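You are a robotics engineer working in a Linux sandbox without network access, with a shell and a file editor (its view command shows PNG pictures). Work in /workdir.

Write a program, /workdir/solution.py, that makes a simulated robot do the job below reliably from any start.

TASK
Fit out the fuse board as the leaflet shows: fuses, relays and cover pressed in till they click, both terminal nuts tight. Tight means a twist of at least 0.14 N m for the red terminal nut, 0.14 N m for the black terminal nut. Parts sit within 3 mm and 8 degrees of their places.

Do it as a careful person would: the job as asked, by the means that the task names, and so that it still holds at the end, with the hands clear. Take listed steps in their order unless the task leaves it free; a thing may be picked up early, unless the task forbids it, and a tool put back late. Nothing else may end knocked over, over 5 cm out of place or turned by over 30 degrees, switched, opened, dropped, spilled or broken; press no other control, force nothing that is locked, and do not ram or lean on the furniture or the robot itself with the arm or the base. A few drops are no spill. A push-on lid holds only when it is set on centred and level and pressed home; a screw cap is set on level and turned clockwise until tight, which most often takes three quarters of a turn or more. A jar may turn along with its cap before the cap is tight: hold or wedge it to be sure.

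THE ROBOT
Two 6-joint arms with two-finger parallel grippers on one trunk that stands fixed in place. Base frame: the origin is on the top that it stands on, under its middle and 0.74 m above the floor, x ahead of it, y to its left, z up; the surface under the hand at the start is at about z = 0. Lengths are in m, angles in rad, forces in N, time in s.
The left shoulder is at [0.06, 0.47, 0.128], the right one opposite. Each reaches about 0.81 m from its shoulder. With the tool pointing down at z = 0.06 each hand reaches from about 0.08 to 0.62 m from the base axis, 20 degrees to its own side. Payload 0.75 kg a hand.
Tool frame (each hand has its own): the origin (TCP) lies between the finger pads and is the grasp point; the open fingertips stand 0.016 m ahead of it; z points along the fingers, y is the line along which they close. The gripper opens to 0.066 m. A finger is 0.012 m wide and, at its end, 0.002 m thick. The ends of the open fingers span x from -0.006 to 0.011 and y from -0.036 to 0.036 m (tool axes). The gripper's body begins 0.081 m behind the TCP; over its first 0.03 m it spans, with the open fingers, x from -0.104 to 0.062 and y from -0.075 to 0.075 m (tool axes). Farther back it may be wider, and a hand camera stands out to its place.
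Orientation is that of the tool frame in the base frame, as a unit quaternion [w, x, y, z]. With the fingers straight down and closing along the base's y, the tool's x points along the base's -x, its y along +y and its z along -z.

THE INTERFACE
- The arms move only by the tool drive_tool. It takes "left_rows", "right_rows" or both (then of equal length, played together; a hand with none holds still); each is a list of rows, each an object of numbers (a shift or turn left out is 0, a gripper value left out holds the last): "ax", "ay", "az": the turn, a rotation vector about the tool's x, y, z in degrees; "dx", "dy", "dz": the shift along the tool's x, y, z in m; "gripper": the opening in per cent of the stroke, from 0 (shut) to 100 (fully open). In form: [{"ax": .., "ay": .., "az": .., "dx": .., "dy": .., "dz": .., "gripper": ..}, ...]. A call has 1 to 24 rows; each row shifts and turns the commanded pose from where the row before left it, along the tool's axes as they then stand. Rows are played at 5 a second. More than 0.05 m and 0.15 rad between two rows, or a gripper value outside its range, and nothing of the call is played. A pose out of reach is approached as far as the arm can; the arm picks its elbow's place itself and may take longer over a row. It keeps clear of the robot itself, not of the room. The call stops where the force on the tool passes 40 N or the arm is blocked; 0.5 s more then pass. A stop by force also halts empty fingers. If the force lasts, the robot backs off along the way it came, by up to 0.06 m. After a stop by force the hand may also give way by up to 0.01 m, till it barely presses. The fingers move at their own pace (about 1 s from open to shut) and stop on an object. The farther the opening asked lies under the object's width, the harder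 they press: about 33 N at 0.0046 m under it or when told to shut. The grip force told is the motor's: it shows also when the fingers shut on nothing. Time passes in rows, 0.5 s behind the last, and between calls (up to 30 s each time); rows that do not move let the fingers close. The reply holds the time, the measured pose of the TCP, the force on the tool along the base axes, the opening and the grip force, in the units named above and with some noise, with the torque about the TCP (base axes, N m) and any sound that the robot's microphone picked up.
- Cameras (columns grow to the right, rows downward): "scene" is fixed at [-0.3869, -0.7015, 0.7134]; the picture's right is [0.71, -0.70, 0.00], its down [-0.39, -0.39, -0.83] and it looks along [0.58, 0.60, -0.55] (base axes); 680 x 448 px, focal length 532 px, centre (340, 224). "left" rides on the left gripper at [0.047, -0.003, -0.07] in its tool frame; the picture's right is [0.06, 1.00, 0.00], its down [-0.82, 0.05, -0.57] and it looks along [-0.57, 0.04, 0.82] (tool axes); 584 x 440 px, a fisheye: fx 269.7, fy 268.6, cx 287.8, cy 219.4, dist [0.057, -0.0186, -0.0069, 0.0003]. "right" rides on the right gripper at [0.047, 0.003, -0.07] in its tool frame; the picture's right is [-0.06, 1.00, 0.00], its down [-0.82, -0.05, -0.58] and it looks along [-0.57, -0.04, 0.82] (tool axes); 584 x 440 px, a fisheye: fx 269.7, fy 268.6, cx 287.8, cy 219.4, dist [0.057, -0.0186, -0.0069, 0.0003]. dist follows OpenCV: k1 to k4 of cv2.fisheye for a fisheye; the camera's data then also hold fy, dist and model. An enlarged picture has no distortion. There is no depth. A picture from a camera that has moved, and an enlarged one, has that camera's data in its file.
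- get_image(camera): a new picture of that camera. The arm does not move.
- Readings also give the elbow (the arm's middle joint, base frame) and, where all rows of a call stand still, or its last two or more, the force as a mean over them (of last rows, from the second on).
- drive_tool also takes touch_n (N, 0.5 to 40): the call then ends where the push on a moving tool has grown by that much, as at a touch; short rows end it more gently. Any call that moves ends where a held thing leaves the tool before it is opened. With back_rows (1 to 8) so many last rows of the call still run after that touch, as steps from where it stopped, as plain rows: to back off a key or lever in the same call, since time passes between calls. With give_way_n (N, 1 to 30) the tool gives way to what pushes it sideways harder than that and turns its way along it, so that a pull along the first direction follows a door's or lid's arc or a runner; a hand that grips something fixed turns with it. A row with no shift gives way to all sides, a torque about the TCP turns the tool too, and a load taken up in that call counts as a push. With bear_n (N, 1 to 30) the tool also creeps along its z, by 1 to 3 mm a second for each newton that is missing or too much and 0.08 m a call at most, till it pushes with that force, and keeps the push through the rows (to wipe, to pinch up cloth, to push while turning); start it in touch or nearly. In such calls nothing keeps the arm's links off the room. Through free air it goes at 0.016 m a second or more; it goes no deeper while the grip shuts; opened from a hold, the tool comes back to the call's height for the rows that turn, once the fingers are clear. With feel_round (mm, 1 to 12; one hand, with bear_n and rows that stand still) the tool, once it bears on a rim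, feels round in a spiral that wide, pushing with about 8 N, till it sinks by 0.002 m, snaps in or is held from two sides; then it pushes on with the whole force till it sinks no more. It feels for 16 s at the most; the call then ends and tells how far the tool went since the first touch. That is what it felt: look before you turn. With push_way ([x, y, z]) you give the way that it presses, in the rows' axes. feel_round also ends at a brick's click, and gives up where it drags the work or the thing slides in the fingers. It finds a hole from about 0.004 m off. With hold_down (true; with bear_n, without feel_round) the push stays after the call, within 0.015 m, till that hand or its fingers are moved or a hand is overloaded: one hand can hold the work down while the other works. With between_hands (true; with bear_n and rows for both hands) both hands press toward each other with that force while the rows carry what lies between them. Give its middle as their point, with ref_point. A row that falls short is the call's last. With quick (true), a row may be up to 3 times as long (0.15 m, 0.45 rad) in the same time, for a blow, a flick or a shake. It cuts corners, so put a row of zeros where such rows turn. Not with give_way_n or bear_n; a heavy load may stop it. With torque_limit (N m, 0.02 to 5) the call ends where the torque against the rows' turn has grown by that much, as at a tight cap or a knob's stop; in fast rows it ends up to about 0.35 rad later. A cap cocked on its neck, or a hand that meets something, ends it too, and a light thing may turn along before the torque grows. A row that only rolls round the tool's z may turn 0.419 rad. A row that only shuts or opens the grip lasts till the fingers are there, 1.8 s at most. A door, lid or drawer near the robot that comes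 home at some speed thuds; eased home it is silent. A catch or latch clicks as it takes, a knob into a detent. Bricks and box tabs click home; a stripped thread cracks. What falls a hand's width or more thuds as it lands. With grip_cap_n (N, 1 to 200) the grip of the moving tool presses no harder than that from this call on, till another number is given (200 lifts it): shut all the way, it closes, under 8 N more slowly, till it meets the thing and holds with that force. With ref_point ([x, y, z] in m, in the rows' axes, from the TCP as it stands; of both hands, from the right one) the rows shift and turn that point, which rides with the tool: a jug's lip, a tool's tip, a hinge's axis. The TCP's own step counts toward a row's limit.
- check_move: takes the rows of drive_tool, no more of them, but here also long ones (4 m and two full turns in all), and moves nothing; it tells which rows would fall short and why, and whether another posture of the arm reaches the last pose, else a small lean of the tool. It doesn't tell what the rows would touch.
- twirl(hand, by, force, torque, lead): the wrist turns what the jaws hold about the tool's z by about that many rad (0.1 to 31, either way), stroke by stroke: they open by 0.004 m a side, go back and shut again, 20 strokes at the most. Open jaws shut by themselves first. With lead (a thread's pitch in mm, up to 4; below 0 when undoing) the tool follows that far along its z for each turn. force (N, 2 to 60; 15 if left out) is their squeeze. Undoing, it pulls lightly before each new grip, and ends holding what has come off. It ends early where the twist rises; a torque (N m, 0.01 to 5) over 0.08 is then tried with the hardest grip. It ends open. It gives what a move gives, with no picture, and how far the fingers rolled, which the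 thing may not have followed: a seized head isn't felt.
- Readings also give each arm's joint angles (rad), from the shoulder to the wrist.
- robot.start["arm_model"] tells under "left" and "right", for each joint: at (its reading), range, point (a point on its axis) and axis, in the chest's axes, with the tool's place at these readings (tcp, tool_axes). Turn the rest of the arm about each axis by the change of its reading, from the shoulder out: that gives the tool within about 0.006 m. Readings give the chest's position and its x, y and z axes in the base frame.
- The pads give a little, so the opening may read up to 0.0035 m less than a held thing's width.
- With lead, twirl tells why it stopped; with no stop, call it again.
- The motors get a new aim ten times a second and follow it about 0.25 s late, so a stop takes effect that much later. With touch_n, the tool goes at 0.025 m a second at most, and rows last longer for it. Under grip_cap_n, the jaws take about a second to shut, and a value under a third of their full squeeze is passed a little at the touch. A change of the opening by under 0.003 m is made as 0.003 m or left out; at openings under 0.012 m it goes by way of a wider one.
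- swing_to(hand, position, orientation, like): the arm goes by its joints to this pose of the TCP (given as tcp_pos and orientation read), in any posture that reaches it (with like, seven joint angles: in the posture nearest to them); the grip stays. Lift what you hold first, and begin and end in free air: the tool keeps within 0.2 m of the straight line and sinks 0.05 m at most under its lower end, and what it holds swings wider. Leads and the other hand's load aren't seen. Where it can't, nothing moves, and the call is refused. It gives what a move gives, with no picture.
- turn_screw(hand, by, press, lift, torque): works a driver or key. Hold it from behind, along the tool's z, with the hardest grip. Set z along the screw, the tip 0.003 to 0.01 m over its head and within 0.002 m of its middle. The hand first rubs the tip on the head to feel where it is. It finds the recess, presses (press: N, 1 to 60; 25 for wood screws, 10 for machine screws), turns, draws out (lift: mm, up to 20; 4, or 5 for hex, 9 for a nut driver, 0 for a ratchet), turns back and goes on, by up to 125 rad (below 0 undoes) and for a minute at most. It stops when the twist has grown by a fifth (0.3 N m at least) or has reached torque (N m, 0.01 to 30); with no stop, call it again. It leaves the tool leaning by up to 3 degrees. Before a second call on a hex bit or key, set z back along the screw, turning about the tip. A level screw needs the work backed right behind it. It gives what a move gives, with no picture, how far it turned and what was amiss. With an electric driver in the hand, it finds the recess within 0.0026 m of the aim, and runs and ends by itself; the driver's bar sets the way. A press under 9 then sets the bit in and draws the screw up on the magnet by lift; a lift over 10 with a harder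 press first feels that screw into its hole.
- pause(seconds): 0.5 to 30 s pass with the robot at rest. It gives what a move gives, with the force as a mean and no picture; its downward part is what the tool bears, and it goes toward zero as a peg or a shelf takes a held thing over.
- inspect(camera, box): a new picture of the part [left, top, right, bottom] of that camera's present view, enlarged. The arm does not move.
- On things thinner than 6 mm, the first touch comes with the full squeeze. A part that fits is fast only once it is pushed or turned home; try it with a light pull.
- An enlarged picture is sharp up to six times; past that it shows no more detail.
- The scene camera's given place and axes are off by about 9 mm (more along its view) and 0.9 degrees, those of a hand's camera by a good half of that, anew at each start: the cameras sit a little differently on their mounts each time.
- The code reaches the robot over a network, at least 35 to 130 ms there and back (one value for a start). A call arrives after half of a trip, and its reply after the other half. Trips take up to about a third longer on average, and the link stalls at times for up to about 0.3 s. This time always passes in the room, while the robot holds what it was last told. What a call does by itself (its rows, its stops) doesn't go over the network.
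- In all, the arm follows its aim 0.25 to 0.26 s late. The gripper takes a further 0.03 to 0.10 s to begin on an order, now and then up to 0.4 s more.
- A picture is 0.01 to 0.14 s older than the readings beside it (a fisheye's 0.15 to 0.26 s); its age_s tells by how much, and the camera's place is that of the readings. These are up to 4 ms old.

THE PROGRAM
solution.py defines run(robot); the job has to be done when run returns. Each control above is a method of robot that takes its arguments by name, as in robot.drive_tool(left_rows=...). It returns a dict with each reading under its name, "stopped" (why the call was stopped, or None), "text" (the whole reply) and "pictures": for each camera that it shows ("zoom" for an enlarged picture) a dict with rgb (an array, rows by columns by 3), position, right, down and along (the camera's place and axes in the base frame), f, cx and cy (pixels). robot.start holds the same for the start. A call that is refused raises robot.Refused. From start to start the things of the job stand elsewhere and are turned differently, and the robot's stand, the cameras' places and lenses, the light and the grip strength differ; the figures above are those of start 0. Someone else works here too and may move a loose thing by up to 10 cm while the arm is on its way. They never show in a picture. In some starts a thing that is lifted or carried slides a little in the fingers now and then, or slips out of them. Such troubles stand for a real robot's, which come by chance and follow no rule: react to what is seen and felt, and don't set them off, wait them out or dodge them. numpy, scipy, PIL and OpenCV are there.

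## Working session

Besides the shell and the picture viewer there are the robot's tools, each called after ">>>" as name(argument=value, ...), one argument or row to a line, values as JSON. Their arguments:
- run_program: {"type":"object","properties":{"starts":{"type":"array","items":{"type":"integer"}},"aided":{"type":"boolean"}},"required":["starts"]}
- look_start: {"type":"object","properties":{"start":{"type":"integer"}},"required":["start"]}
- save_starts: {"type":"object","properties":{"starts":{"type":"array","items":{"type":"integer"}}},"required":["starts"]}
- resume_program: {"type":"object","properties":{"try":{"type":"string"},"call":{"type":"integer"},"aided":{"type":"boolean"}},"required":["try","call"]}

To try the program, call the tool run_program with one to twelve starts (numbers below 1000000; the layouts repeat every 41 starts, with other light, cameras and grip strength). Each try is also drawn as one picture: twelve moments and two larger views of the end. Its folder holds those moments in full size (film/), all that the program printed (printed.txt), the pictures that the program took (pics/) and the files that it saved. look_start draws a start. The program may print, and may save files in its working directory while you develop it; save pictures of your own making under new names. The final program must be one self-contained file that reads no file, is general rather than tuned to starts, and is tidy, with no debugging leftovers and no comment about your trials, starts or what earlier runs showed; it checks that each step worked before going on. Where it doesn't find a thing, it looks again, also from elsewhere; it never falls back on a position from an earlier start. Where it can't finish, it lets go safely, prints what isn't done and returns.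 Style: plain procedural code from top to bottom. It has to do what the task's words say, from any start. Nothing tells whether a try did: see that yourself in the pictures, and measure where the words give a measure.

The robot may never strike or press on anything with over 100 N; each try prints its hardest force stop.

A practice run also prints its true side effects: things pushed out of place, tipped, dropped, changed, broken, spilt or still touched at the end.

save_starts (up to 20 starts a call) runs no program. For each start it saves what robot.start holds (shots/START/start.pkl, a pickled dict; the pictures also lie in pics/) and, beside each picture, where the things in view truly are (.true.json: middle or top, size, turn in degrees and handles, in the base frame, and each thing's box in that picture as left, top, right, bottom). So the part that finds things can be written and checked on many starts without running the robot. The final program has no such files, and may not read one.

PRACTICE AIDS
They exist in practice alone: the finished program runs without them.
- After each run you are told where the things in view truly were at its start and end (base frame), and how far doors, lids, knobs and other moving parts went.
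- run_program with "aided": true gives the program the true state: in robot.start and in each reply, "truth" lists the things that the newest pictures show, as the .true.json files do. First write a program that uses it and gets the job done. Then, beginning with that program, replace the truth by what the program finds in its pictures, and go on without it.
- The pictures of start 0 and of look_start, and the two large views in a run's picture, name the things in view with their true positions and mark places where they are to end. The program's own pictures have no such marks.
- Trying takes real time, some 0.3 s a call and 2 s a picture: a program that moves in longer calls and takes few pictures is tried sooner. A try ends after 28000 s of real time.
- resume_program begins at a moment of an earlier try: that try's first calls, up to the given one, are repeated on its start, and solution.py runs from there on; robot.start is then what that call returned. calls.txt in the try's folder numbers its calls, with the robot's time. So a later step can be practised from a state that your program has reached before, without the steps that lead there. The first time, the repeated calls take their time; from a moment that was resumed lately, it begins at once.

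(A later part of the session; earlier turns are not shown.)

```bash
cd /workdir && cat src/p4_space.py src/p5_survey.py
```

```text
# ---------------------------------------------------------------- room to move

def spheres(x, y, z, radius):
    return np.stack(grid(x, y, z, [radius]), -1) * MM


HAND_BODY = np.vstack([
    spheres([-13, 13], np.linspace(-65, 65, 9), [-93], 15), spheres([-84, -62, -40], [-8, 8], [-110], 24),
    spheres([-70], [0], [-140], 30), spheres([50], [-6, 6], [-84], 17), spheres([0], [0], [-135, -165, -200], 45)])
HAND_CORNERS = np.array([[-0.084, 0, -0.11], [-0.07, 0, -0.14], [0, 0.065, -0.093], [0, -0.065, -0.093]])
FOREARM_BODY = spheres([0], [0], np.linspace(0, 260, 7), 42)


def finger_spheres(width):
    tips = finger_points(width, np.array([0, 3, 6, 10, 14, 19, 24, 30]) * MM, np.linspace(0, 1, 5))
    roots = finger_points(width, np.arange(38, 80, 9) * MM, np.linspace(0, 1, 5))
    return np.vstack([np.c_[points, np.full(len(points), radius)]
                      for group, radius in ((tips, 0), (roots, 5 * MM)) for points in group])


def obstacle(pose, solid, rounding=0.0):
    middle = pose @ shift(*solid.mean(0))
    half = (solid[1] - solid[0]) / 2
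    return Record(inward=inverse(middle), half=half, rounding=rounding, middle=middle[:3, 3],
                  reach=np.abs(middle[:3, :3]) @ half + rounding + 0.04)


def obstacles_for(job, arm, ignore=None, planning=False):
    """All that an arm must keep clear of. Plans reckon with the other arm at rest."""
    other = job.arms[1] if arm is job.arms[0] else job.arms[0]
    upper, fore, tool = link_poses(other, other.rest if planning else other.joints)
    found = [obstacle(upper, box(0, 0, 0, 0, 0, 306), 0.06), obstacle(fore, box(0, 0, 0, 0, 0, 300), 0.06),
             obstacle(tool, box(-20, 0, 80, 70, -200, 0), 0.03),
             obstacle(np.eye(4), box(0, 0, 0, 0, 0, 900), 0.028), obstacle(np.eye(4), box(0, 0, 22, 22, 0, 60), 0.028),
             obstacle(arm.shoulder, box(-40, 0, 120, 90, -128, -110), 0.015),
             obstacle(arm.shoulder, box(0, 0, 25, 25, -128, 0), 0.05)]
    found += [obstacle(pose, solid) for pose, solids in job.fixtures.values() for solid in solids]
    return found + [obstacle(part.pose, solid) for part in job.parts
                    if part.pose is not None and part is not ignore and part is not arm.held
                    for solid in part.kind.solids]


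def gaps(centres, radii, obstacles, floor=0.0):
    """The least distance of each set of spheres from the table and the obstacles, up to 4 cm."""
    points, sizes = centres.reshape(-1, 3), np.broadcast_to(radii, centres.shape[:-1]).ravel()
    gap = np.minimum(points[:, 2] - sizes - floor, 0.04)
    low, high = points.min(0) - sizes.max(), points.max(0) + sizes.max()
    x, y, z = np.ascontiguousarray(points.T)
    for thing in obstacles:
        if (thing.middle + thing.reach < low).any() or (thing.middle - thing.reach > high).any():
            continue
        near = np.flatnonzero(z - sizes < thing.middle[2] + thing.reach[2])
        near = near[(np.abs(x[near] - thing.middle[0]) < thing.reach[0] + sizes[near])
                    & (np.abs(y[near] - thing.middle[1]) < thing.reach[1] + sizes[near])]
        beyond = np.abs(carry(thing.inward, points[near])) - thing.half
        distance = length(np.maximum(beyond, 0)) + np.minimum(beyond.max(1), 0)
        gap[near] = np.minimum(gap[near], distance - thing.rounding - sizes[near])
    return gap.reshape(centres.shape[:-1]).min(-1)


def clearance(arm, joints, width, obstacles, load=None, fingers=True):
    """The room around the arm at each set of joint readings; load: points of a held part, in the tool frame."""
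    result = np.full(len(joints), -1.0)
    usable = joint_room(joints) > -0.1
    if usable.any():
        _, fore, tool = link_poses(arm, joints[usable])
        hand = np.vstack([HAND_BODY] + [finger_spheres(width)] * fingers + ([] if load is None else [np.c_[load, 0 * load[:, 0]]]))
        centres = np.concatenate([carry(tool, hand[:, :3]), carry(fore, FOREARM_BODY[:, :3])], 1)
        corners = carry(inverse(fore) @ tool, HAND_CORNERS)
        folded = (length(corners - np.clip(corners, [0, 0, 0], [0, 0, 0.26])) < 0.06).any(1)
        result[usable] = np.where(folded, -1.0, gaps(centres, np.r_[hand[:, 3], FOREARM_BODY[:, 3]], obstacles))
    return result


def load_of(arm):
    return None if arm.held is None else carry(arm.in_hand, arm.held.kind.skin)


def effort(start, goal):
    return (np.abs(goal - start) * [2, 2, 2, 1, 1, 0.6]).sum(-1)


def route_is_free(arm, route, obstacles, margin):
    """Whether a route keeps a margin from everything, but for its ends, where the margin grows."""
    joints = np.vstack([np.linspace(start, end, int(effort(start, end) / 0.09) + 2) for start, end in zip(route, route[1:])])
    room = clearance(arm, joints, arm.width, obstacles, load_of(arm))
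    needed = np.minimum(room[0] + margin * effort(joints[0], joints), room[-1] + margin * effort(joints[-1], joints))
    return (room >= np.minimum(needed - 0.002, margin)).all() and (room[1:-1] > -1).all()


def ways_out(arm, joints):
    """Postures above and behind a posture."""
    tool, ways = tool_pose(arm, joints), np.array([0.03, 0.07, 0.14])
    raised = solve_joints(arm, np.concatenate([shift(z=ways) @ tool, tool @ shift(z=-ways)]))
    lifted = joints - np.outer([0.02, 0.15, 0.35, 0.6], np.eye(6)[1])
    return [way for way in [*raised, *lifted] if joint_room(way) > -0.05]


def travel(job, arm, goal, opening=None):
    """Go to a set of joint readings, lifting the arm over whatever is in the way."""
    obstacles = obstacles_for(job, arm)
    for margin in (0.025, 0.008):
        exits, entries = ([way for way in ways_out(arm, end) if route_is_free(arm, [end, way], obstacles, margin)]
                          for end in (arm.joints, goal))
        routes = sorted(([first, last] for first in exits for last in entries),
                        key=lambda route: effort(np.array([arm.joints, *route]), np.array([*route, goal])).sum())
        for index in job.random.integers(len(routes), size=120) if routes else ():
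            first, last = routes[index]
            middle = first + job.random.uniform(0.2, 0.8) * (last - first) + job.random.normal([0, -0.3, 0, 0, 0, 0], 0.35)
            routes.append([first, np.clip(middle, JOINT_LOW, JOINT_HIGH), last])
        for route in [[], *routes]:
            if route_is_free(arm, [arm.joints, *route, goal], obstacles, margin):
                return follow(arm, [*route, goal], opening)
    raise Setback(f"the {arm.name} arm finds no free way")


def use(job, arm):
    """Get the other arm out of this one's way."""
    other = job.arms[1] if arm is job.arms[0] else job.arms[0]
    if effort(other.joints, other.rest) > 0.4:
        travel(job, other, other.rest)


def viewpoints(arm, target, distance, slants):
    """Joint readings from which the camera sees a point just above the fingertips, and the camera's places."""
    bearing, slant, roll = grid(np.arange(12) * 30 * DEG, np.array(slants) * DEG, np.arange(18) * 20 * DEG)
    camera = (shift(*target) @ spin(Z, bearing) @ spin(Y, slant) @ shift(z=distance)
              @ spin(X, np.pi) @ spin(Z, roll) @ spin(X, -17 * DEG))
    joints = solve_joints(arm, camera @ inverse(arm.mount @ from_twist(arm.errors[MOUNT])))
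    reachable = joint_room(joints) > 0.05
    return joints[reachable], camera[reachable, :3, 3]


# ---------------------------------------------------------------- calibration on the board

def misfits(arm, sightings, values):
    """How badly a place of the board and a set of the arm's errors explain each sighting."""
    joints, errors = np.array([s.joints for s in sightings]), values[3:]
    tools = tool_pose(arm, joints, errors)
    objects = np.where(np.array([s.of_board for s in sightings])[:, None, None], on_table(*values[:3]), tools)
    seen = tools @ arm.mount @ from_twist(errors[MOUNT]) @ np.array([s.seen for s in sightings])
    return np.einsum("nij,nj->ni", np.array([s.weight for s in sightings]), to_twist(inverse(seen) @ objects))


def calibrate(job):
    """Find the board's place and the arms' errors that best explain all sightings of the board and the fingers."""
    values = np.r_[job.board_place, job.arms[0].errors, job.arms[1].errors]
    prior = np.r_[1, 1, 1, ERROR_SPREAD ** -2, ERROR_SPREAD ** -2]
    for tolerated in (1000, 15, 5):
        normal, pull = np.diag(prior), -prior * np.r_[0, 0, 0, values[3:]]
        for arm, own in zip(job.arms, (np.r_[0:25], np.r_[0:3, 25:47])):
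            sightings = [s for s in job.sightings if s.arm is arm]
            if sightings:
                now = misfits(arm, sightings, values[own])
                slopes = np.stack([misfits(arm, sightings, values[own] + 1e-6 * e) - now for e in np.eye(25)], -1) / 1e-6
                trust = 1 / (1 + (length(now) / tolerated) ** 2)
                normal[np.ix_(own, own)] += np.einsum("n,nki,nkj->ij", trust, slopes, slopes)
                pull[own] -= np.einsum("n,nki,nk->i", trust, slopes, now)
        values = values + np.linalg.solve(normal, pull)
    job.board_place, job.board = values[:3], on_table(*values[:3])
    job.arms[0].errors, job.arms[1].errors = values[3:].reshape(2, -1)


def add_sighting(job, view, fit, of_board):
    floor = np.diag(np.r_[[0.08 * DEG] * 3, [0.3 * MM if of_board else 0.1 * MM] * 3] ** 2)
    doubt = 4 * inverse(fit.knowledge + np.eye(6)) + floor
    job.sightings.append(Record(arm=view.arm, joints=view.joints, of_board=of_board,
                                seen=inverse(view.pose) @ fit.pose, weight=np.linalg.cholesky(inverse(doubt)).T))


def sight_fingers(job, view):
    """Calibrate the camera's mount on the open fingers."""
    model, shot, tool = finger_model(view.width), (view, view.grey, np.ones_like(view.free)), tool_pose(view.arm, view.joints)
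    depth, turn = grid(np.arange(-15, 16, 3) * MM, np.array([-1.5, 0, 1.5]) * DEG)
    fits = [fit_edges(model, guess, [shot], [6, 4, 3, 2, 1.5], np.r_[[0.02] * 3, [0.005] * 3], 0.1)
            for guess in search_edges(model, tool @ shift(z=depth) @ spin(Z, turn), shot, 44)]
    best = max(fits, key=lambda fit: fit.matched)
    if best.share > 0.6:
        add_sighting(job, view, best, False)
    return best


def fit_board(job, view, wide=False):
    """Where the board is as this view has it, or None."""
    free = view.free.copy()
    for part in job.parts:
        if part.pose is not None and part.kind is not COVER:
            pose = tool_pose(view.arm, view.joints) @ view.arm.in_hand if part is view.arm.held else part.pose
            paint_hull(free, pixels_of(view, carry(pose, part.kind.skin)), 0, 2)
    shot = view, view.grey, free

    def best_fit(guesses):
        fits = [fit_edges(BOARD, guess, [shot], [5, 4, 3, 3, 2, 2, 1.5], np.r_[[0.05] * 3, [0.02] * 3]) for guess in guesses]
        return max(fits, key=lambda fit: fit.matched * fit.share)

    if len(visible_edges(BOARD, job.board, view, free).pixels) < (330 if wide else 140):
        return None
    if wide:
        height, yaw = grid(np.arange(-2, 3) * 0.008, np.arange(-4, 5) * 2 * DEG)
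        best = best_fit(search_edges(BOARD_OUTLINE, job.board @ shift(z=height) @ spin(Z, yaw), shot, 44, 4))
        best = best_fit(best.pose @ shift(x=np.array([-0.033, 0, 0.033])))
    else:
        best = best_fit([job.board, *search_edges(BOARD, [job.board], shot, 8)])
    return best if best.share > 0.62 and best.matched > 100 else None


# ---------------------------------------------------------------- maps of the table

MAP_STEP = 0.003
MAP_X, MAP_Y = np.arange(-0.1, 0.72, MAP_STEP), np.arange(-0.62, 0.68, MAP_STEP)


def table_map(views, images, height):
    """The views' images laid on a level plane and merged; rows run along x and columns along y."""
    points = np.stack(np.meshgrid(MAP_X, MAP_Y, [height], indexing="ij"), -1)[:, :, 0]
    total, weights = 0, 0
    for view, image in zip(views, images):
        pixels = pixels_of(view, points)
        weight = sample(view.free, pixels) * unit(view.pose[:3, 3] - points)[..., 2] ** 6
        total, weights = total + weight * sample(image, pixels), weights + weight
    return (total / (weights + 0.002)).astype(np.float32)


def best_rectangle(evidence, size, yaws, region):
    """The place and turn at which a rectangle stands out most from its surroundings in a table map."""
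    x, y = np.meshgrid(MAP_X, MAP_Y, indexing="ij")
    allowed = (x > region[0]) & (x < region[1]) & (y > region[2]) & (y < region[3])
    reach = np.arange(-70, 71) * MAP_STEP
    best = -np.inf, None
    for yaw in yaws:
        along = np.abs(reach[:, None] * np.cos(yaw) + reach * np.sin(yaw)) - size[0] / 2
        across = np.abs(reach * np.cos(yaw) - reach[:, None] * np.sin(yaw)) - size[1] / 2
        beyond = np.maximum(along, across)
        inside, around = beyond < 0, (beyond > 0) & (beyond < 0.02)
        kernel = (inside / inside.sum() - 0.7 * around / around.sum()).astype(np.float32)
        scores = np.where(allowed, cv2.filter2D(evidence, -1, kernel), -np.inf)
        if scores.max() > best[0]:
            best = scores.max(), np.array([x.flat[scores.argmax()], y.flat[scores.argmax()], yaw])
    return best


def find_leaflet(job, views):
    """Find the leaning plane on which the views agree about the print, and the sheet's place along it."""
    across, up = np.meshgrid(np.arange(-0.48, 0.48, 0.008), np.arange(0.025, 0.28, 0.008))
    points = np.stack([across, up, 0 * up], -1)
    prints = [np.clip(blur(view.grey, 2) - blur(view.grey, 7), -0.15, 0.15) * (blur(view.free, 7) > 0.97) for view in views]

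    def agreement(x, yaw):
        spots = carry(on_table(x, 0, yaw) @ LEAFLET_SHEET, points)
        seen = np.array([sample(image, pixels_of(view, spots)) for view, image in zip(views, prints)])
        columns = ((seen.sum(0) ** 2 - (seen ** 2).sum(0)) / np.maximum((seen != 0).sum(0), 1)).sum(0)
        return np.convolve(columns, np.ones(52), "same")

    x, yaw = 0.6, -90 * DEG
    for step, count in ((0.014, 10), (0.004, 3)):
        steps = np.arange(-count, count + 1) * step
        x, yaw = max(zip(*grid(x + steps, yaw + 3.5 * steps[np.abs(steps) < 0.08])), key=lambda place: agreement(*place).max())
    sums = agreement(x, yaw)
    sheet = on_table(x, 0, yaw) @ shift(x=across[0, sums > 0.95 * sums.max()].mean()) @ LEAFLET_SHEET
    job.fixtures["leaflet"], job.leaflet_found = (sheet, [LEAFLET_SOLID]), True


# ---------------------------------------------------------------- looking around

def darkness(view):
    return np.clip((np.percentile(view.grey, 80) - view.grey) / 0.8, 0, 1)


def sight_board(job, view):
    """Let a view improve the calibration, if the board or the open fingers show in it."""
    seen = [sighting.of_board for sighting in job.sightings if sighting.arm is view.arm]
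    if seen.count(False) < 3 and view.width > 0.06:
        sight_fingers(job, view)
        calibrate(job)
        place_view(view)
    if "board" not in job.fixtures:
        evidence = table_map([view], [darkness(view)], 0.02)
        _, job.board_place = best_rectangle(evidence, (0.28, 0.144), np.arange(-126, -53, 3) * DEG, (0.15, 0.5, -0.3, 0.3))
        job.board = on_table(*job.board_place)
    fit = fit_board(job, view, wide=seen.count(True) < 3)
    if fit is not None:
        add_sighting(job, view, fit, True)
        calibrate(job)
        job.fixtures["board"] = job.board, BOARD_SOLIDS + RACK_SOLIDS
        place_view(view)
    return fit


def glance(job, arm, target, distance, slants, unlike=(), room=0.02):
    """Look at a point from the handiest free place, and from another side than the given views. None if there is none."""
    joints, eyes = viewpoints(arm, target, distance, slants)
    costs = effort(arm.joints, joints) + 0.3 / (joint_room(joints) + 0.2)
    for view in unlike:
        costs += 60 * np.maximum(unit(eyes - target) @ unit(view.pose[:3, 3] - target) - 0.75, 0)
    obstacles, order = obstacles_for(job, arm, planning=True), np.argsort(costs)
    for first in range(0, len(order), 40):
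        some = order[first:first + 40]
        sight_lines = target + np.linspace(0.03 / distance, 1, 14)[:, None] * (eyes[some] - target)[:, None]
        free = clearance(arm, joints[some], STROKE, obstacles, load_of(arm)) > room
        free &= (gaps(sight_lines, 0, obstacles) > 0.004) | (gaps(target[None, None], 0, obstacles, -1) < -0.012)
        if free.any():
            use(job, arm)
            travel(job, arm, joints[some[free.argmax()]], None if arm.held else STROKE)
            view = look(arm)
            sight_board(job, view)
            view.balanced, view.blobs, view.target = balanced(job, view), {}, target
            return view
    return None


def survey(job):
    """Calibrate both arms on the board and find the leaflet. Returns the views taken."""
    job.fixtures = {"leaflet": (on_table(0.47, 0, -90 * DEG) @ LEAFLET_SHEET, [LEAFLET_SOLID * [2.5, 1, 1]]),
                    "unseen": (np.eye(4), [box(300, 0, 400, 700, -70, 70)])}
    views = []
    for arm in job.arms:
        own = []
        for _ in range(9):
            seen = sum(sighting.of_board and sighting.arm is arm for sighting in job.sightings)
            if seen >= 4:
                break
            target = job.board[:3, 3] + [0, 0, 0.03] if seen else np.r_[job.random.normal([0.3, -0.03], 0.02 * len(own)), 0]
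            view = glance(job, arm, target, 0.23 if seen else 0.35, [10, 25, 40] if seen else [5, 15], own[-3:])
            own += [view] if view else []
        if seen < 2:
            raise Setback(f"the {arm.name} hand's camera does not find the board")
        views += own + [glance(job, arm, np.array([0.56, 0.08 * arm.side, 0.08]), 0.36, [35, 50])]
    views = [view for view in views if view]
    for view in views:
        place_view(view)
    find_leaflet(job, views)
    return views
```

```bash
cd /workdir && cat src/p6_parts.py
```

```text
# ---------------------------------------------------------------- finding the parts

HUES = {"red": 2, "orange": 23, "yellow": 49, "green": 131, "blue": -138, "cream": 47, "black": 0, "clear": -165}
DIRECTIONS = circle(0, 0, 1)


def balanced(job, view):
    """A view's picture in shares of the bare table's colour."""
    pixels = np.stack(grid(*[np.arange(0, size, 5.0) for size in view.grey.shape[::-1]]), -1)
    x, y, _ = carry(inverse(job.board), point_at_height(view, pixels, 0)).T
    bare = ((sample(view.free, pixels) > 0.9) & (np.abs(x + 0.05) < 0.55) & (np.abs(y + 0.05) < 0.3)
            & ((np.abs(x + 0.1) > 0.27) | (np.abs(y) > 0.085)))
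    colours = sample(view.rgb, pixels[bare] if bare.sum() > 100 else pixels)
    return (view.rgb / np.median(colours[colours.sum(1) >= np.median(colours.sum(1))], 0)).astype(np.float32)


def chroma(image, colour):
    """Each pixel's colour as a complex number that is real for the given hue, and its brightness."""
    red, green, blue = np.moveaxis(blur(image, 0.9 if colour in ("cream", "clear") else 0.5), -1, 0)
    return (red - (green + blue) / 2 + 0.866j * (green - blue)) * np.exp(-1j * HUES[colour] * DEG), (red + green + blue) / 3


def outline_image(view, colour):
    """A picture that rises from a part of this colour toward its surroundings."""
    tint, level = chroma(view.balanced, colour)
    if colour == "black":
        return 2 * level
    own = tint.real - np.minimum(np.abs(tint.imag), np.maximum(tint.real, 0)) * (colour != "clear")
    return (own * {"cream": -6, "clear": -12}.get(colour, -1.5)).astype(np.float32)


def likeness(image, colour):
    """How strongly each pixel shows a colour, and which pixels count as having it."""
    tint, level = chroma(image, colour)
    level = np.maximum(level, 0.12)
    tint /= level + 0.1
    along, aside = tint.real.astype(np.float32), np.abs(tint.imag)
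    if colour == "black":
        shade = -np.log(level)
        sharp = np.hypot(*np.gradient(blur(shade, 0.6))) > 0.1
        return shade, (level < 0.55) & (np.abs(tint) < 0.13) & grown(sharp, 1)
    if colour == "cream":
        return 5 * along, (along > 0.06) & (aside < 0.6 * along) & (level > 0.35) & ~grown(np.abs(tint) > 0.3, 3)
    return along, (along > 0.3) & (aside < (0.5 if colour in ("green", "blue") else 0.2) * along)


def paint_solid(mask, view, pose, solid, value, grow):
    """Paint a box as the fisheye bends it."""
    x, y, z = np.linspace(*solid, 2 if length(solid[1] - solid[0]) < 0.06 else 7).T
    for x_span in zip(x, x[1:]):
        for y_span in zip(y, y[1:]):
            corners = carry(inverse(view.pose) @ pose, np.stack(grid(x_span, y_span, z[[0, -1]]), -1))
            if (unit(corners)[:, 2] > 0.2).all():
                paint_hull(mask, project(view.lens, corners), value, grow)


def open_pixels(job, view, colour):
    """Where a part of this colour can be told from the fingers and the fixed things."""
    free, (sheet, _) = view.free.copy(), job.fixtures["leaflet"]
    solids = {"black": BOARD_SOLIDS[:3] + HOUSINGS, "clear": BOARD_SOLIDS[:2], "cream": RACK_SOLIDS + BOARD_SOLIDS[-4:]}.get(colour, BOARD_SOLIDS[-4:])
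    for solid in solids:
        paint_solid(free, view, job.board, solid, 0, 2)
    if job.leaflet_found:
        paint_solid(free, view, sheet, LEAFLET_FACE, 0, 0)
    return free


def blobs_in(job, view, colour):
    """Patches of a colour that are about as large as a part, with their extents in all directions."""
    strength, mask = likeness(view.balanced, colour)
    free = open_pixels(job, view, colour)
    mask = ~grown(~grown(mask & (free > 0), 2), 2) if colour == "black" else grown(~grown(~grown(mask & (free > 0), 1), 2), 1)
    blobs = []
    for contour in cv2.findContours(mask.astype(np.uint8), cv2.RETR_EXTERNAL, cv2.CHAIN_APPROX_SIMPLE)[0]:
        hull, (left, top, width, height) = cv2.convexHull(contour), cv2.boundingRect(contour)
        spot = point_at_height(view, [left + (width - 1) / 2, top + (height - 1) / 2], 0.012)
        scale = length(spot - view.pose[:3, 3]) / view.lens.focal[0]
        if cv2.contourArea(hull) * scale ** 2 < 120 * MM ** 2 or max(width, height) * scale > 0.07 or scale > 2.3 * MM:
            continue
        corner = np.maximum([left - 6, top - 6], 0)
        crop = np.s_[corner[1]:top + height + 6, corner[0]:left + width + 6]
        values, usable = strength[crop], free[crop] > 0
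        own = cv2.fillConvexPoly(np.zeros(values.shape, np.uint8), hull - corner, 1) > 0
        ring = grown(own, 4) & ~grown(own, 2) & usable
        inside, outside = np.median(values[own]), np.median(values[ring]) if ring.any() else np.inf
        if inside - outside < 0.22:
            continue
        fine = blur(cv2.resize(values, None, fx=3, fy=3), 2)
        brink = (np.hypot(*np.gradient(fine)) > 0.03 * (inside - outside)) & (cv2.Laplacian(fine, -1) < 0)
        brink &= np.kron(grown(own, 1) & usable, np.ones((3, 3), bool)) & (fine > 0.3 * inside + 0.7 * outside)
        if brink.sum() < 30:
            continue
        outline = (np.argwhere(brink)[:, ::-1] - 1) / 3 + corner
        reach = outline @ DIRECTIONS.T
        whole = sample(free, outline[reach.argmax(0)] + 2 * DIRECTIONS) > 0.99
        blobs.append(Record(view=view, shot=(view, -strength, free), extents=reach.max(0) + 0.2, whole=whole,
                            scale=scale, spot=spot, ray=unit(spot - view.pose[:3, 3])))
    return blobs


def meeting_point(blobs):
    """The point nearest to the blobs' lines of sight; one line alone meets the usual height of a part."""
    across = [np.eye(3) - np.outer(blob.ray, blob.ray) for blob in blobs]
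    level = np.diag([0, 0, 0.003])
    return np.linalg.solve(sum(across) + level, sum(a @ blob.spot for a, blob in zip(across, blobs)) + level @ blobs[0].spot)


def group_blobs(blobs):
    """Sets of blobs from different views that show the same thing, the best attested first."""
    groups = []
    while True:
        best = []
        for index, first in enumerate(blobs):
            for second in blobs[index + 1:]:
                if second.view is not first.view and length(second.spot - first.spot) < 0.06:
                    point = meeting_point([first, second])
                    near = {id(b.view): b for b in blobs if length(np.cross(b.ray, point - b.spot)) < 4 * MM + 2.5 * b.scale}
                    if -0.006 < point[2] < 0.055 and len(near) > len(best):
                        best = list(near.values())
        if len(best) < 2:
            return groups
        groups.append(best)
        blobs = [blob for blob in blobs if not any(blob is taken for taken in best)]


def outline_misfit(kind, blobs, poses):
    """Move each pose to where the blobs put it; return the poses and how badly their outlines then fit, in mm."""
    poses = poses.copy()
    for _ in range(2):
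        normal, pull, misfit = np.eye(3) * 3000, 0, 0
        for blob in blobs:
            ways = DIRECTIONS[blob.whole]
            gap = blob.extents[blob.whole] - (pixels_of(blob.view, carry(poses, kind.hull)) @ ways.T).max(1)
            gap -= kind.model.rounding / blob.scale
            move = gap @ ways @ inverse(ways.T @ ways + 0.1 * np.eye(2))
            misfit += np.minimum(np.abs(gap - move @ ways.T), 5).sum(1)
            middle = poses[:, :3, 3].mean(0)
            slopes = (pixels_of(blob.view, middle + 1e-5 * np.eye(3)) - pixels_of(blob.view, middle[None])) / 1e-5 @ ways.T
            normal, pull = normal + slopes @ slopes.T, pull + gap @ slopes.T
        poses[:, :3, 3] += pull @ inverse(normal)
    return poses, misfit / max(sum(blob.whole.sum() * MM / blob.scale for blob in blobs), 1)


def rest_poses(kind, yaws):
    """The ways a kind lies on the table, about the middle of its body."""
    return spin(Z, np.array(yaws) * DEG) @ shift(z=-kind.rest[2, 3]) @ kind.rest


def fit_outlines(job, kind, blobs):
    """The pose of the body that best explains some blobs, and its misfit in mm. Lying at rest is preferred."""
    middle = shift(*meeting_point(blobs))
    poses, misfits = outline_misfit(kind, blobs, middle @ rest_poses(kind, np.arange(0, 180, 180 if kind is NUT else 2)))
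    resting = poses[misfits.argmin()]
    misfit = misfits.min() + max(abs(resting[2, 3] - kind.rest[2, 3]) / MM - 3, 0) / 8
    lenience = 0.12 if kind is FUSE else 0.6
    if misfit < 0.15 + lenience:
        return resting, misfit
    turns = from_twist(np.c_[Rotation.random(1500, job.random).as_rotvec(), np.zeros((1500, 3))])
    poses, misfits = outline_misfit(kind, blobs, np.concatenate([middle @ turns, resting[None]]))
    for spread in (8, 4, 2, 1):
        best = poses[np.argsort(misfits)[:8]]
        twists = job.random.normal(0, np.r_[[spread * DEG] * 3, 0, 0, 0], (240, 6))
        poses, misfits = outline_misfit(kind, blobs, np.concatenate([best, np.repeat(best, 30, 0) @ from_twist(twists)]))
    return (poses[misfits.argmin()], misfits.min() + lenience) if misfits.min() + lenience < misfit else (resting, misfit)


def leg_evidence(kind, pose, blobs):
    """Whether the views show (above 0) or deny the edges of a part's blades or pins in this pose."""
    rises = [np.zeros(20)]
    for blob in blobs:
        view, shown = blob.view, outline_misfit(kind, [blob], pose[None])[0][0]
        beside = view.free.copy()
        paint_hull(beside, pixels_of(view, carry(shown, box_corners(kind.solids[0]))), 0, 2)
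        edges = visible_edges(kind.legs, shown, view, beside)
        if len(edges.pixels):
            across, along = edges.across[:, None], edges.across[:, None, ::-1] * [1, -1]
            line = edges.pixels[:, None] + np.arange(-3, 3.1)[:, None] * across
            profiles = [sample(view.balanced, line + k * along) for k in (-1.5, 0, 1.5)]
            steps = length(sum(profiles)[:, 2:] - sum(profiles)[:, :-2]) / 3
            sharpness = steps.max(1) - steps.min(1) - 0.5 * length(profiles[0] - profiles[2]).mean(1)
            rises.append(np.clip(sharpness, 0, 0.25) - 0.045)
    return np.concatenate(rises).mean()


def choose_end(job, kind, pose, blobs):
    """Turn a fitted body so that its legs are where the views and the ground allow. Also tells how sure that is."""
    poses = pose @ kind.ends
    ground = [obstacle(job.board, solid) for solid in job.fixtures["board"][1]]
    room = gaps(carry(poses, kind.skin), 0, ground) / MM
    scores = np.array([leg_evidence(kind, pose, blobs) for pose in poses]) - 0.02 * np.maximum(np.abs(room) - 4, 0)
    if kind is not FUSE:
        scores += 0.1 * poses[:, 2, 2]
    return poses[scores.argmax()], np.diff(np.sort(scores))[-1]


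def identify(job, colour, blobs):
    """Which kind of part a group of blobs shows and how it lies, or None."""
    kinds = {kind.name: kind for named, kind, _ in STEPS if named == colour}.values()
    (pose, misfit), kind = min(((fit_outlines(job, kind, blobs), kind) for kind in kinds), key=lambda fit: fit[0][1])
    if misfit > (2.0 if colour in ("black", "cream") else 3.5):
        return None
    pose, sureness = choose_end(job, kind, pose, blobs)
    return Record(kind=kind, pose=pose, misfit=misfit, sureness=sureness, scale=sorted(blob.scale for blob in blobs)[1])


def cached_blobs(job, view, colour):
    if colour not in view.blobs:
        view.blobs[colour] = blobs_in(job, view, colour)
    return view.blobs[colour]


def points_at(blob, part):
    return part.pose is not None and length(np.cross(blob.ray, part.pose[:3, 3] - blob.spot)) < 0.014


def in_plain_sight(job, view, part):
    eye, middle = view.pose[:3, 3], part.pose[:3, 3]
    pixels = pixels_of(view, carry(part.pose, part.kind.hull))
    return length(eye - middle) < 0.25 and sample(open_pixels(job, view, part.colour), pixels).mean() > 0.6


def update_parts(job, views):
    """Bring the places of the loose parts up to date with some views. A part that has gone loses its place."""
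    for colour in list(HUES)[:-1]:
        parts = [part for part in job.parts if part.colour == colour]
        loose = [part for part in parts if not part.fitted]
        blobs = [blob for view in views for blob in cached_blobs(job, view, colour)] if loose else []
        blobs = [blob for blob in blobs if not any(part.fitted and points_at(blob, part) for part in parts)]
        finds = [find for find in (identify(job, colour, group) for group in group_blobs(blobs)) if find]
        for part in loose:
            if part.pose is not None:
                same = [find for find in finds if length(find.pose[:3, 3] - part.pose[:3, 3]) < 0.018]
                finds = [find for find in finds if not any(find is other for other in same)]
                if same and same[0].scale < max(part.scale, 0.9 * MM):
                    part.pose = None
                    finds.append(Record(**{**vars(same[0]), "misfit": 0}))
                elif not same and in_plain_sight(job, views[-1], part) and not any(
                        points_at(blob, part) for blob in cached_blobs(job, views[-1], colour)):
                    part.pose = None
        for find in sorted(finds, key=lambda find: find.misfit):
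            for part in loose:
                if part.pose is None and part.kind is find.kind:
                    part.pose, part.sureness, part.scale, part.views = find.pose, find.sureness, find.scale, views
                    break
    cover = job.parts[-1]
    if cover.pose is None or length(views[-1].target - cover.pose[:3, 3]) < 0.03:
        find_cover(job, cover, views)


def find_cover(job, cover, views):
    """Find the clear cover by its tint, and measure it by its outline."""
    shots = [(view, outline_image(view, "clear"), open_pixels(job, view, "clear")) for view in views]
    tints = [np.clip(-image, -0.3, 0.6) * free * (view.balanced[..., 1] > 0.45) for view, image, free in shots]
    score, place = best_rectangle(table_map(views, tints, 0.03), (0.207, 0.127), np.arange(0, 180, 3) * DEG, (0, 0.65, -0.62, 0.62))
    fit = fit_edges(COVER.model, on_table(*place) @ COVER.rest, shots, [12, 8, 5, 4, 3, 2, 2], np.r_[0.003, 0.003, 0.1, 0.02, 0.02, 0.002], 0.06)
    if score > 0.25 and fit.matched > 150 and fit.share > 0.4:
        cover.pose, cover.sureness, cover.views = fit.pose, 1.0, views
    else:
        cover.pose = None


def search(job, wanted, views, centre=None):
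    """Look over the table, the least seen places first, until the wanted parts have been found."""
    spots = np.stack(grid(np.arange(-0.04, 0.62, 0.03), np.arange(-0.52, 0.6, 0.03), [0.01]), -1)
    worth = (gaps(spots[:, None], 0, obstacles_for(job, job.arms[0], planning=True)) > 0).astype(float)
    if centre is not None:
        worth *= 1 + 20 * (length(spots - centre) < 0.12)
    nearness = np.exp(-(length(spots[:, None] - spots) / 0.11) ** 2)
    views = list(views)
    for _ in range(26):
        if views:
            update_parts(job, views)
        if all(part.pose is not None for part in wanted):
            return
        seen = sum((sample(view.free, pixels_of(view, spots)) * (length(spots - view.pose[:3, 3]) < 0.5) for view in views), 0)
        target = spots[(nearness @ (worth * 0.45 ** seen) * (worth > 0)).argmax()]
        worth *= 1 - 0.7 * np.exp(-(length(spots - target) / 0.06) ** 2)
        near = [view for view in views if length(view.target - target) < 0.1]
        view = look_at(job, target, 0.32, [10, 25], near, 0.03)
        views += [view] if view else []


def look_at(job, target, distance, slants, unlike, room, arm=None):
    """Glance at a point with the given or else the nearer arm, or with the other if that one cannot."""
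    for arm in sorted(job.arms, key=lambda other: (other is not arm, -other.side * (target[1] + 0.04))):
        view = glance(job, arm, target, distance, slants, unlike, room)
        if view:
            return view
    return None


def examine(job, part):
    """Look closely at a part from different sides until it is clear how it lies."""
    views, target = [], part.pose[:3, 3]
    for _ in range(5):
        view = look_at(job, target, 0.26 if part.kind is COVER else 0.16, [12, 27, 42], views[-2:], 0.01, views[0].arm if views else None)
        views += [view] if view else []
        if len(views) > 1:
            update_parts(job, views[-3:])
            if part.pose is None:
                return search(job, [part], views[-2:], target)
            if part.views[-1] is view and part.sureness > 0.05 and length(part.pose[:3, 3] - target) < 0.04:
                return
            target = part.pose[:3, 3]
```

```bash
cd /workdir && cat src/p7_plan.py src/p8_hands.py; cat dev/x8.py dev/x9.py dev/rec.py dev/build.py
```

```text
# ---------------------------------------------------------------- planning a grip
# A grip is the tool's pose in the part's frame.

PAD_END = np.array([4.5, 0, 16.3]) * MM
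PAD_POINTS = PAD_END + np.stack(grid(np.linspace(-4, 4, 5), [0], -np.arange(1, 22, 2)), -1) * MM
PAD_PLACES = np.stack(grid(np.arange(-6, 6.1, 1.5), [0], np.arange(-10, 12.1, 1)), -1) * MM
APPROACH = 0.035


def grip_turns(across, leans):
    """Turns of the tool: about the part's z, and then leaning (camera upward at positive angles)."""
    across, leans = grid(np.array(across) * DEG, np.array(leans) * DEG)
    return spin(Z, across) @ spin(Y, np.pi + leans)


def fitting_turns(kind):
    """The turns of the tool with which a kind is put on the board, and what each costs."""
    across = np.array({NUT.name: np.arange(0, 360, 30), COVER.name: [0, 180]}.get(kind.name, np.arange(0, 360, 90)))
    leans = np.array({FUSE.name: [-10, 0, 10, 20, 28, *range(36, 52, 3)], NUT.name: [0]}.get(kind.name, [-20, -10, 0, 10, 20, 30, 40, 48]))
    turned, leant = grid(across, leans)
    costs = 0.04 * np.abs(leant - 3) if kind is not FUSE else 0.1 * np.maximum(leant - 42, 0) + 1.5 * (turned % 180 == 90)
    return grip_turns(across, leans), costs


def any_turns(kind):
    turns = grip_turns(np.arange(0, 360, 30 if kind is NUT else 90), np.arange(-180, 180, 10))
    return turns, np.zeros(len(turns))


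def held_width(kind, grip):
    return 2 * (kind.half[0] if kind is NUT else np.abs(grip[:3, 1]) @ kind.half)


def posture_cost(joints):
    return 0.15 / np.maximum(joint_room(joints), 1e-3)


def best_grip(kind, turn, start, goal, obstacles):
    """Where the pads go best for one turn of the tool: cost, grip and opening."""
    grips = turn @ shift(*(PAD_PLACES - PAD_END).T)
    pads = carry(grips, PAD_POINTS)
    touching = (np.abs(pads) < kind.half - 0.7 * MM).all(2)
    count = touching.sum(1)
    middle = (pads * touching[..., None]).sum(1) / np.maximum(count, 1)[:, None]
    costs = 40 / np.maximum(count, 1) + length(middle[:, :2]) * (0.8 if kind is NUT else 0.3) / MM
    grips, costs, width = grips[count >= 7], costs[count >= 7], held_width(kind, turn)
    best = np.inf, None, None
    for spare, extra in ((0.012, 0), (0.006, 1)):
        closing = np.vstack([finger_spheres(width + gap)[:80] for gap in (0, spare)])
        coming = finger_spheres(width + spare) - [0, 0, 0.012, 0]
        at_start, at_goal = np.vstack([closing, coming]), finger_spheres(width + 0.005)
        room = np.minimum(gaps(carry(start @ grips, at_start[:, :3]), at_start[:, 3], obstacles, -2 * MM),
                          gaps(carry(goal @ grips, at_goal[:, :3]), at_goal[:, 3], obstacles, -2 * MM) - MM)
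        lowest = np.minimum(*(carry(pose @ grips, closing[:, :3])[..., 2].min(1) for pose in (start, goal)))
        total = np.where((room > 0.5 * MM) & (lowest > 1.1 * MM), costs + extra + 0.8 * np.maximum(3 - room / MM, 0), np.inf)
        if len(total) and total.min() < best[0]:
            best = total.min(), grips[total.argmin()], width + spare
    return best


def plan_move(job, part, start, goals, turns, turn_costs):
    """The best arm, grip and goal for taking a part from one pose to one of some others, or None."""
    kind, options = part.kind, []
    for arm in job.arms:
        at_start = solve_joints(arm, start @ turns @ shift(z=-0.012))
        for goal in goals:
            at_goal = solve_joints(arm, goal @ turns @ shift(z=-0.012))
            costs = turn_costs + posture_cost(at_start) + posture_cost(at_goal) + 0.1 * effort(at_start, at_goal)
            costs += 2 * np.maximum((start @ turns)[:, 2, 2] + 0.75, 0) + 2 * np.maximum((goal @ turns)[:, 2, 2] + 0.75, 0)
            usable = (costs < 12) & ((start @ turns)[:, 2, 2] < -0.4) & ((goal @ turns)[:, 2, 2] < -0.4)
            options += [(costs[index], arm, goal, turns[index]) for index in np.flatnonzero(usable)]
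    around = {arm.name: obstacles_for(job, arm, part, planning=True) for arm in job.arms}
    best = Record(cost=np.inf)
    for cost, arm, goal, turn in sorted(options, key=lambda option: option[0]):
        if cost + 1.2 > best.cost:
            break
        obstacles = around[arm.name] + [obstacle(pose, leg) for pose in (start, goal) for leg in kind.solids[1:] if kind is COVER]
        more, grip, opening = best_grip(kind, turn, start, goal, obstacles)
        if cost + more < best.cost:
            pick, place = start @ grip, goal @ grip
            joints = solve_joints(arm, np.array([pick, pick @ shift(z=-APPROACH), shift(z=0.04) @ pick, place, shift(z=0.05) @ place]))
            room = clearance(arm, joints, opening, obstacles, fingers=False)
            if joint_room(joints).min() > 0.03 and (room > [0.005, 0.005, 0.005, 0.014, 0.014]).all():
                best = Record(cost=cost + more, arm=arm, part=part, grip=grip, opening=opening, goal=goal)
    return best if np.isfinite(best.cost) else None


def seats(job, part):
    return job.board @ shift(*np.array(part.seat) * MM) @ spin(Z, np.arange(0, 360, 30 if part.kind is NUT else 180) * DEG)


def plan_fitting(job, part, start):
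    return plan_move(job, part, start, seats(job, part), *fitting_turns(part.kind))


def free_places(job, part, rest):
    """Poses on the table, turned all ways, with room for the part and the fingers."""
    spots = np.stack(grid(np.arange(0.1, 0.52, 0.025), np.arange(-0.45, 0.46, 0.025), [0.045]), -1)
    radius = length(carry(rest, part.kind.skin)[:, :2]).max() + (0.005 if part.kind is COVER else 0.03)
    ring = np.c_[np.vstack([circle(0, 0, radius), circle(0, 0, radius / 2, 8)]), np.full(32, -0.04)]
    spots = spots[gaps(spots[:, None] + ring, 0, obstacles_for(job, job.arms[0], part, planning=True), -1) > 0]
    return (shift(*spots.T[:2])[:, None] @ spin(Z, np.arange(0, 360, 30) * DEG) @ rest).reshape(-1, 4, 4)


def plan_setting_down(job, part):
    """A move to a free place on the table from which the part can be fitted, or that at least turns it on its side."""
    kind, (turns, costs) = part.kind, fitting_turns(part.kind)
    for rest in kind.rests:
        places = free_places(job, part, rest)
        ease = np.full(len(places), 50.0)
        for arm in job.arms:
            at_seat = np.min([posture_cost(solve_joints(arm, seat @ turns)) for seat in seats(job, part)], 0)
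            tools = places[:, None] @ turns
            ease = np.minimum(ease, (posture_cost(solve_joints(arm, tools)) + at_seat + costs + 50 * (tools[..., 2, 2] > -0.6)).min(1))
        ease += 3 * length(places[:, :3, 3] - part.pose[:3, 3]) + job.random.uniform(0, 0.6, len(places))
        plans = []
        for place in places[np.argsort(ease)[:40]]:
            plan = plan_move(job, part, part.pose, place @ spin(Z, np.arange(2) * np.pi), *any_turns(kind))
            onward = plan and (plan_fitting(job, part, place) if rest is kind.rest else plan)
            plans += [(plan.cost + 2 * onward.cost, plan)] if onward else []
            if len(plans) == 4:
                break
        if plans:
            return min(plans, key=lambda rated: rated[0])[1]
    return None


# ---------------------------------------------------------------- handling a part

def refit(job, view, part, guesses, free, spread, axes, reach):
    """Measure a part in one view, starting from some guesses at its pose. None if it does not show."""
    view.balanced = balanced(job, view)
    model, image = part.kind.model, outline_image(view, part.colour)
    coarse = view, np.maximum(image, -0.25), free
    fits = [fit_edges(model, guess, [coarse], [5, 4, 3, 2, 2], spread, 0.05, axes)
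            for guess in [guesses[0], *search_edges(model, guesses, coarse, reach)]]
    best = max(fits, key=lambda fit: fit.share)
    fit = fit_edges(model, best.pose, [(view, image, free)], [2.5, 2, 1.5], spread, 0.05, axes)
    return fit if fit.share > 0.4 else None


def holds(arm):
    return arm.held is not None and abs(arm.width + MM - held_width(arm.held.kind, inverse(arm.in_hand))) < 3.5 * MM


def measure_in_hand(job, arm, view):
    """Find how the held part sits between the fingers."""
    if not holds(arm):
        raise Setback("it has slipped out of the fingers")
    tool = tool_pose(arm, view.joints)
    turns = from_twist(np.outer(np.array([0, -8, 8, -16, 16]) * DEG, np.r_[arm.in_hand[1, :3], 0, 0, 0]))
    free = view.free if arm.held.kind is COVER else np.ones_like(view.free)
    fit = refit(job, view, arm.held, tool @ arm.in_hand @ turns, free, np.r_[0.01, 0.1, 0.01, 0.004, 0.0005, 0.004], tool, 10)
    if fit is not None:
        arm.in_hand = inverse(tool) @ fit.pose
    return fit


def pick_up(job, plan):
    arm, part = plan.arm, plan.part
    use(job, arm)
    travel(job, arm, solve_joints(arm, part.pose @ plan.grip @ shift(z=-APPROACH)), plan.opening)
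    view = look(arm)
    fit = refit(job, view, part, [part.pose], view.free, np.r_[0.01, 0.01, 0.04, 0.003, 0.003, 0.002], np.eye(4), 24)
    if fit is None:
        raise Setback("it is not where it was")
    part.pose = fit.pose
    glide(arm, part.pose @ plan.grip @ shift(z=-0.004))
    glide(arm, part.pose @ plan.grip, tolerance=0.8 * MM)
    grip = inverse(part.pose) @ tool_pose(arm)
    set_fingers(arm, 0)
    arm.held, arm.in_hand = part, inverse(plan.grip) @ shift(*(plan.grip - grip)[:3, 3])
    arm.in_hand[1, 3] = 0
    if not holds(arm):
        raise Setback("the fingers did not get it")
    glide(arm, shift(z=0.04) @ tool_pose(arm))
    measure_in_hand(job, arm, look(arm))


def let_go(arm):
    arm.held.pose, arm.held = tool_pose(arm) @ arm.in_hand, None
    set_fingers(arm, arm.width + 0.007)
    glide(arm, shift(z=0.04) @ tool_pose(arm))


def set_down(job, arm, place):
    travel(job, arm, solve_joints(arm, shift(z=0.025) @ place @ inverse(arm.in_hand)))
    measure_in_hand(job, arm, look(arm))
    glide(arm, shift(z=0.004) @ place @ inverse(arm.in_hand))
    glide(arm, shift(z=-0.0005) @ place @ inverse(arm.in_hand))
    let_go(arm)


def line_up(job, arm, seat, height):
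    """Look at the held part and the board, and hold the part over its seat. Returns the seat as seen."""
    view = look(arm)
    measure_in_hand(job, arm, view)
    fit = fit_board(job, view)
    seen = (job.board if fit is None else fit.pose) @ seat
    glide(arm, shift(z=height) @ seen @ inverse(arm.in_hand), tolerance=None if height > arm.held.kind.entry + 0.004 else 0.7 * MM)
    return seen


def height_over(arm, seat):
    return (inverse(seat) @ tool_pose(arm) @ arm.in_hand)[2, 3]


def press(arm, goal, forces):
    """Move to a pose and push down there, with each force in turn, until something clicks."""
    path = straight(arm, goal, step=0.003)
    aims = led_aims(arm, path)
    for force in forces:
        lead = push_lead(arm, path[-1], np.array([0, 0, -force]))
        if not drive(arm, aims + [path[-1] + lead] * 2, pace=0.25) or clicked(arm):
            break
        aims = []


def clicked(arm):
    return arm.heard.rfind("click") > arm.heard.rfind("pop")


def ease_off(arm):
    drive(arm, [arm.joints], pace=0.4)
def new_job(robot):
    return Record(arms=[make_arm(robot,'left',1),make_arm(robot,'right',-1)],sightings=[],random=np.random.default_rng(0),board_place=np.zeros(3),leaflet_found=False,
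       parts=[Record(colour=c,kind=k,seat=s,pose=None,fitted=False,scale=1,sureness=0,views=[None]) for c,k,s in STEPS])
_mih=measure_in_hand
def measure_in_hand(job,arm,view):
    h=arm.in_hand; f=_mih(job,arm,view); print('  inhand',arm.robot.n,f and round(f.share,2),tw(inverse(h)@arm.in_hand)); return f
def fetch(job,part):
    for attempt in range(3):
        examine(job,part); print('exam',part.colour,part.pose[:3,3]*1000,part.sureness,job.arms[0].robot.t)
        t0=_tm.time(); plan=plan_fitting(job,part,part.pose); direct=plan is not None
        if not direct: plan=plan_setting_down(job,part)
        print('plan',direct,plan.arm.name,round(plan.cost,1),tw(plan.grip),plan.opening,round(_tm.time()-t0,1))
        arm=plan.arm; pick_up(job,plan)
        if direct: break
        set_down(job,arm,plan.goal)
    on=inverse(job.board)@plan.goal; e=part.kind.entry
    travel(job,arm,solve_joints(arm,shift(z=e+.022)@plan.goal@inverse(arm.in_hand)))
    line_up(job,arm,on,e+.006); seat=line_up(job,arm,on,e+.002); job.seat=seat; job.on=on; job.arm=arm
    print('lined',tw(inverse(seat)@tool_pose(arm)@arm.in_hand),tw(inverse(plan.goal)@seat)); checkpoint(job)
    return arm,seat
def st(arm,seat,k): print(' ',k,tw(inverse(seat)@tool_pose(arm)@arm.in_hand),arm.force,arm.stopped,arm.heard.split())
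def run(robot):
    robot=Rec(robot); job=new_job(robot)
    try:
        views=survey(job); del job.fixtures['unseen']
        search(job,job.parts,views); print('search',len(_V),robot.t); checkpoint(job)
        for i in (0,8,9,12,10):
            part=job.parts[i]; arm,seat=fetch(job,part); arm.heard=''
            goal=seat@inverse(arm.in_hand)
            if part.kind is NUT: break
            for h in np.arange(part.kind.entry-.003,-.001,-.004):
                glide(arm,shift(z=h)@goal); st(arm,seat,round(h,4))
            if height_over(arm,seat)>part.kind.entry-.003 and part.kind is not COVER: print('blocked'); break
            for f in (6,12,18,24,30):
                drive(arm,[solve_joints(arm,goal)+arm.trail+push_lead(arm,arm.joints,np.array([0,0,-f]))]*2,pace=.25); st(arm,seat,f)
                if clicked(arm): break
            look(arm); ease_off(arm); let_go(arm); part.fitted=True; part.pose=seat; look(arm); print(arm.heard.split()); checkpoint(job)
    finally: dump_views(robot)
def run(robot):
    robot,job=restore(robot,'023_start3',46); R=np.random.default_rng(1); out=[]
    for arm in job.arms: arm.aim=arm.joints
    for k,pos,turn in [(0,(.39,.06,.14),spin(Z,np.pi/2)@spin(Y,np.pi)),(0,(.33,.2,.14),spin(Z,-np.pi/2)@spin(Y,np.pi*.75)),(1,(.3,-.1,.14),spin(Y,np.pi))]:
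        arm=job.arms[k]; use(job,arm); T=shift(*pos)@turn
        if joint_room(solve_joints(arm,T))<.05: T=T@spin(Z,np.pi)
        travel(job,arm,solve_joints(arm,T)); q0=solve_joints(arm,T)
        for i in range(26):
            q,a=arm.joints,arm.aim
            goal=q0+R.uniform(-1,1,6)*[.008,.012,.016,.008,.008,.008] if i%2==0 else goal
            follow(arm,[goal]); out.append((q,a,goal,arm.joints))
    _pk.dump(out,open('fr.pkl','wb'))
import pickle as _pk, time as _tm, os as _os, sys as _sys
np.set_printoptions(precision=2,suppress=True,linewidth=200)
_KINDS=dict(F=FUSE,R=RELAY,N=NUT,C=COVER); _V=[]
class Rec:
    """dev: logs every call and reply"""
    def __init__(s,robot,n=0): s._r=robot; s.start=robot.start; s.Refused=robot.Refused; s.t=0; s.n=n; s.f=open('log.txt','w'); s.zooms=[]
    def __getattr__(s,n):
        f=getattr(s._r,n)
        def g(**kw):
            s.n+=1; r=f(**kw); s.t=r.get('t',s.t)
            h='right' if 'right_rows' in kw or 'right' in (kw.get('hand'),kw.get('camera')) else 'left'
            fr=_sys._getframe(1); who=[]
            while fr and len(who)<6: who.append(fr.f_code.co_name); fr=fr.f_back
            odd=[l for l in r['text'].split('\n') if not l.startswith(('t:','left','right','chest','stops so'))] if n!='get_image' else ''
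            print(s.n,s.t,n,h,'<'.join(w for w in who if w not in('drive','follow','<module>')),{k:(len(v) if 'rows' in k else v) for k,v in kw.items()},*[r.get(h+k,'') for k in('_tcp_pos','_wrist_force','_wrist_torque','_grip_width')],odd,file=s.f,flush=True)
            return r
        return g
def pack(v): return dict(arm=v.arm.name,joints=v.joints,width=v.width,lens=v.lens,rgb=v.rgb.astype(np.uint8))
_look=look
def look(arm):
    v=_look(arm); _V.append(dict(pack(v),n=arm.robot.n,tag=_sys._getframe(1).f_code.co_name,errors=arm.errors.copy(),held=arm.held and (arm.held.colour,arm.held.kind.name),in_hand=arm.in_hand)); return v
def tw(p): return to_twist(p)*np.repeat([57.3,1000],3)
def dump_views(robot): _pk.dump((dict(robot.start),_V),open('views.pkl','wb'))
class _P(_pk.Pickler):
    def persistent_id(s,o):
        if isinstance(o,Rec): return 'robot'
        if isinstance(o,Record):
            if hasattr(o,'rgb'): return 'view'
            for k,v in _KINDS.items():
                if o is v: return k
def checkpoint(job,note=''):
    n=job.arms[0].robot.n; _P(open(f'ck{n}.pkl','wb')).dump(job); print('CK',n,note)
def restore(robot,run,n):
    robot=Rec(robot,n)
    class U(_pk.Unpickler):
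        def persistent_load(s,k): return robot if k=='robot' else None if k=='view' else _KINDS[k]
    return robot,U(open(f'/workdir/runs/{run}/ck{n}.pkl','rb')).load()
import glob,sys,os
# build.py [tail.py]: solution.py = src/p*.py (+ a dev tail); also dev/sol.py without the tail
src=''.join(open(f).read() for f in sorted(glob.glob('/workdir/src/p*.py')))
open('/workdir/dev/sol.py','w').write(src)
if len(sys.argv)>1 and sys.argv[1]=='lib': sys.exit()
tail=''.join('\n\n'+open('/workdir/dev/'+f).read() for f in sys.argv[1:])
open('/workdir/solution.py','w').write(src+tail); print(len((src+tail).splitlines()),'lines')
```

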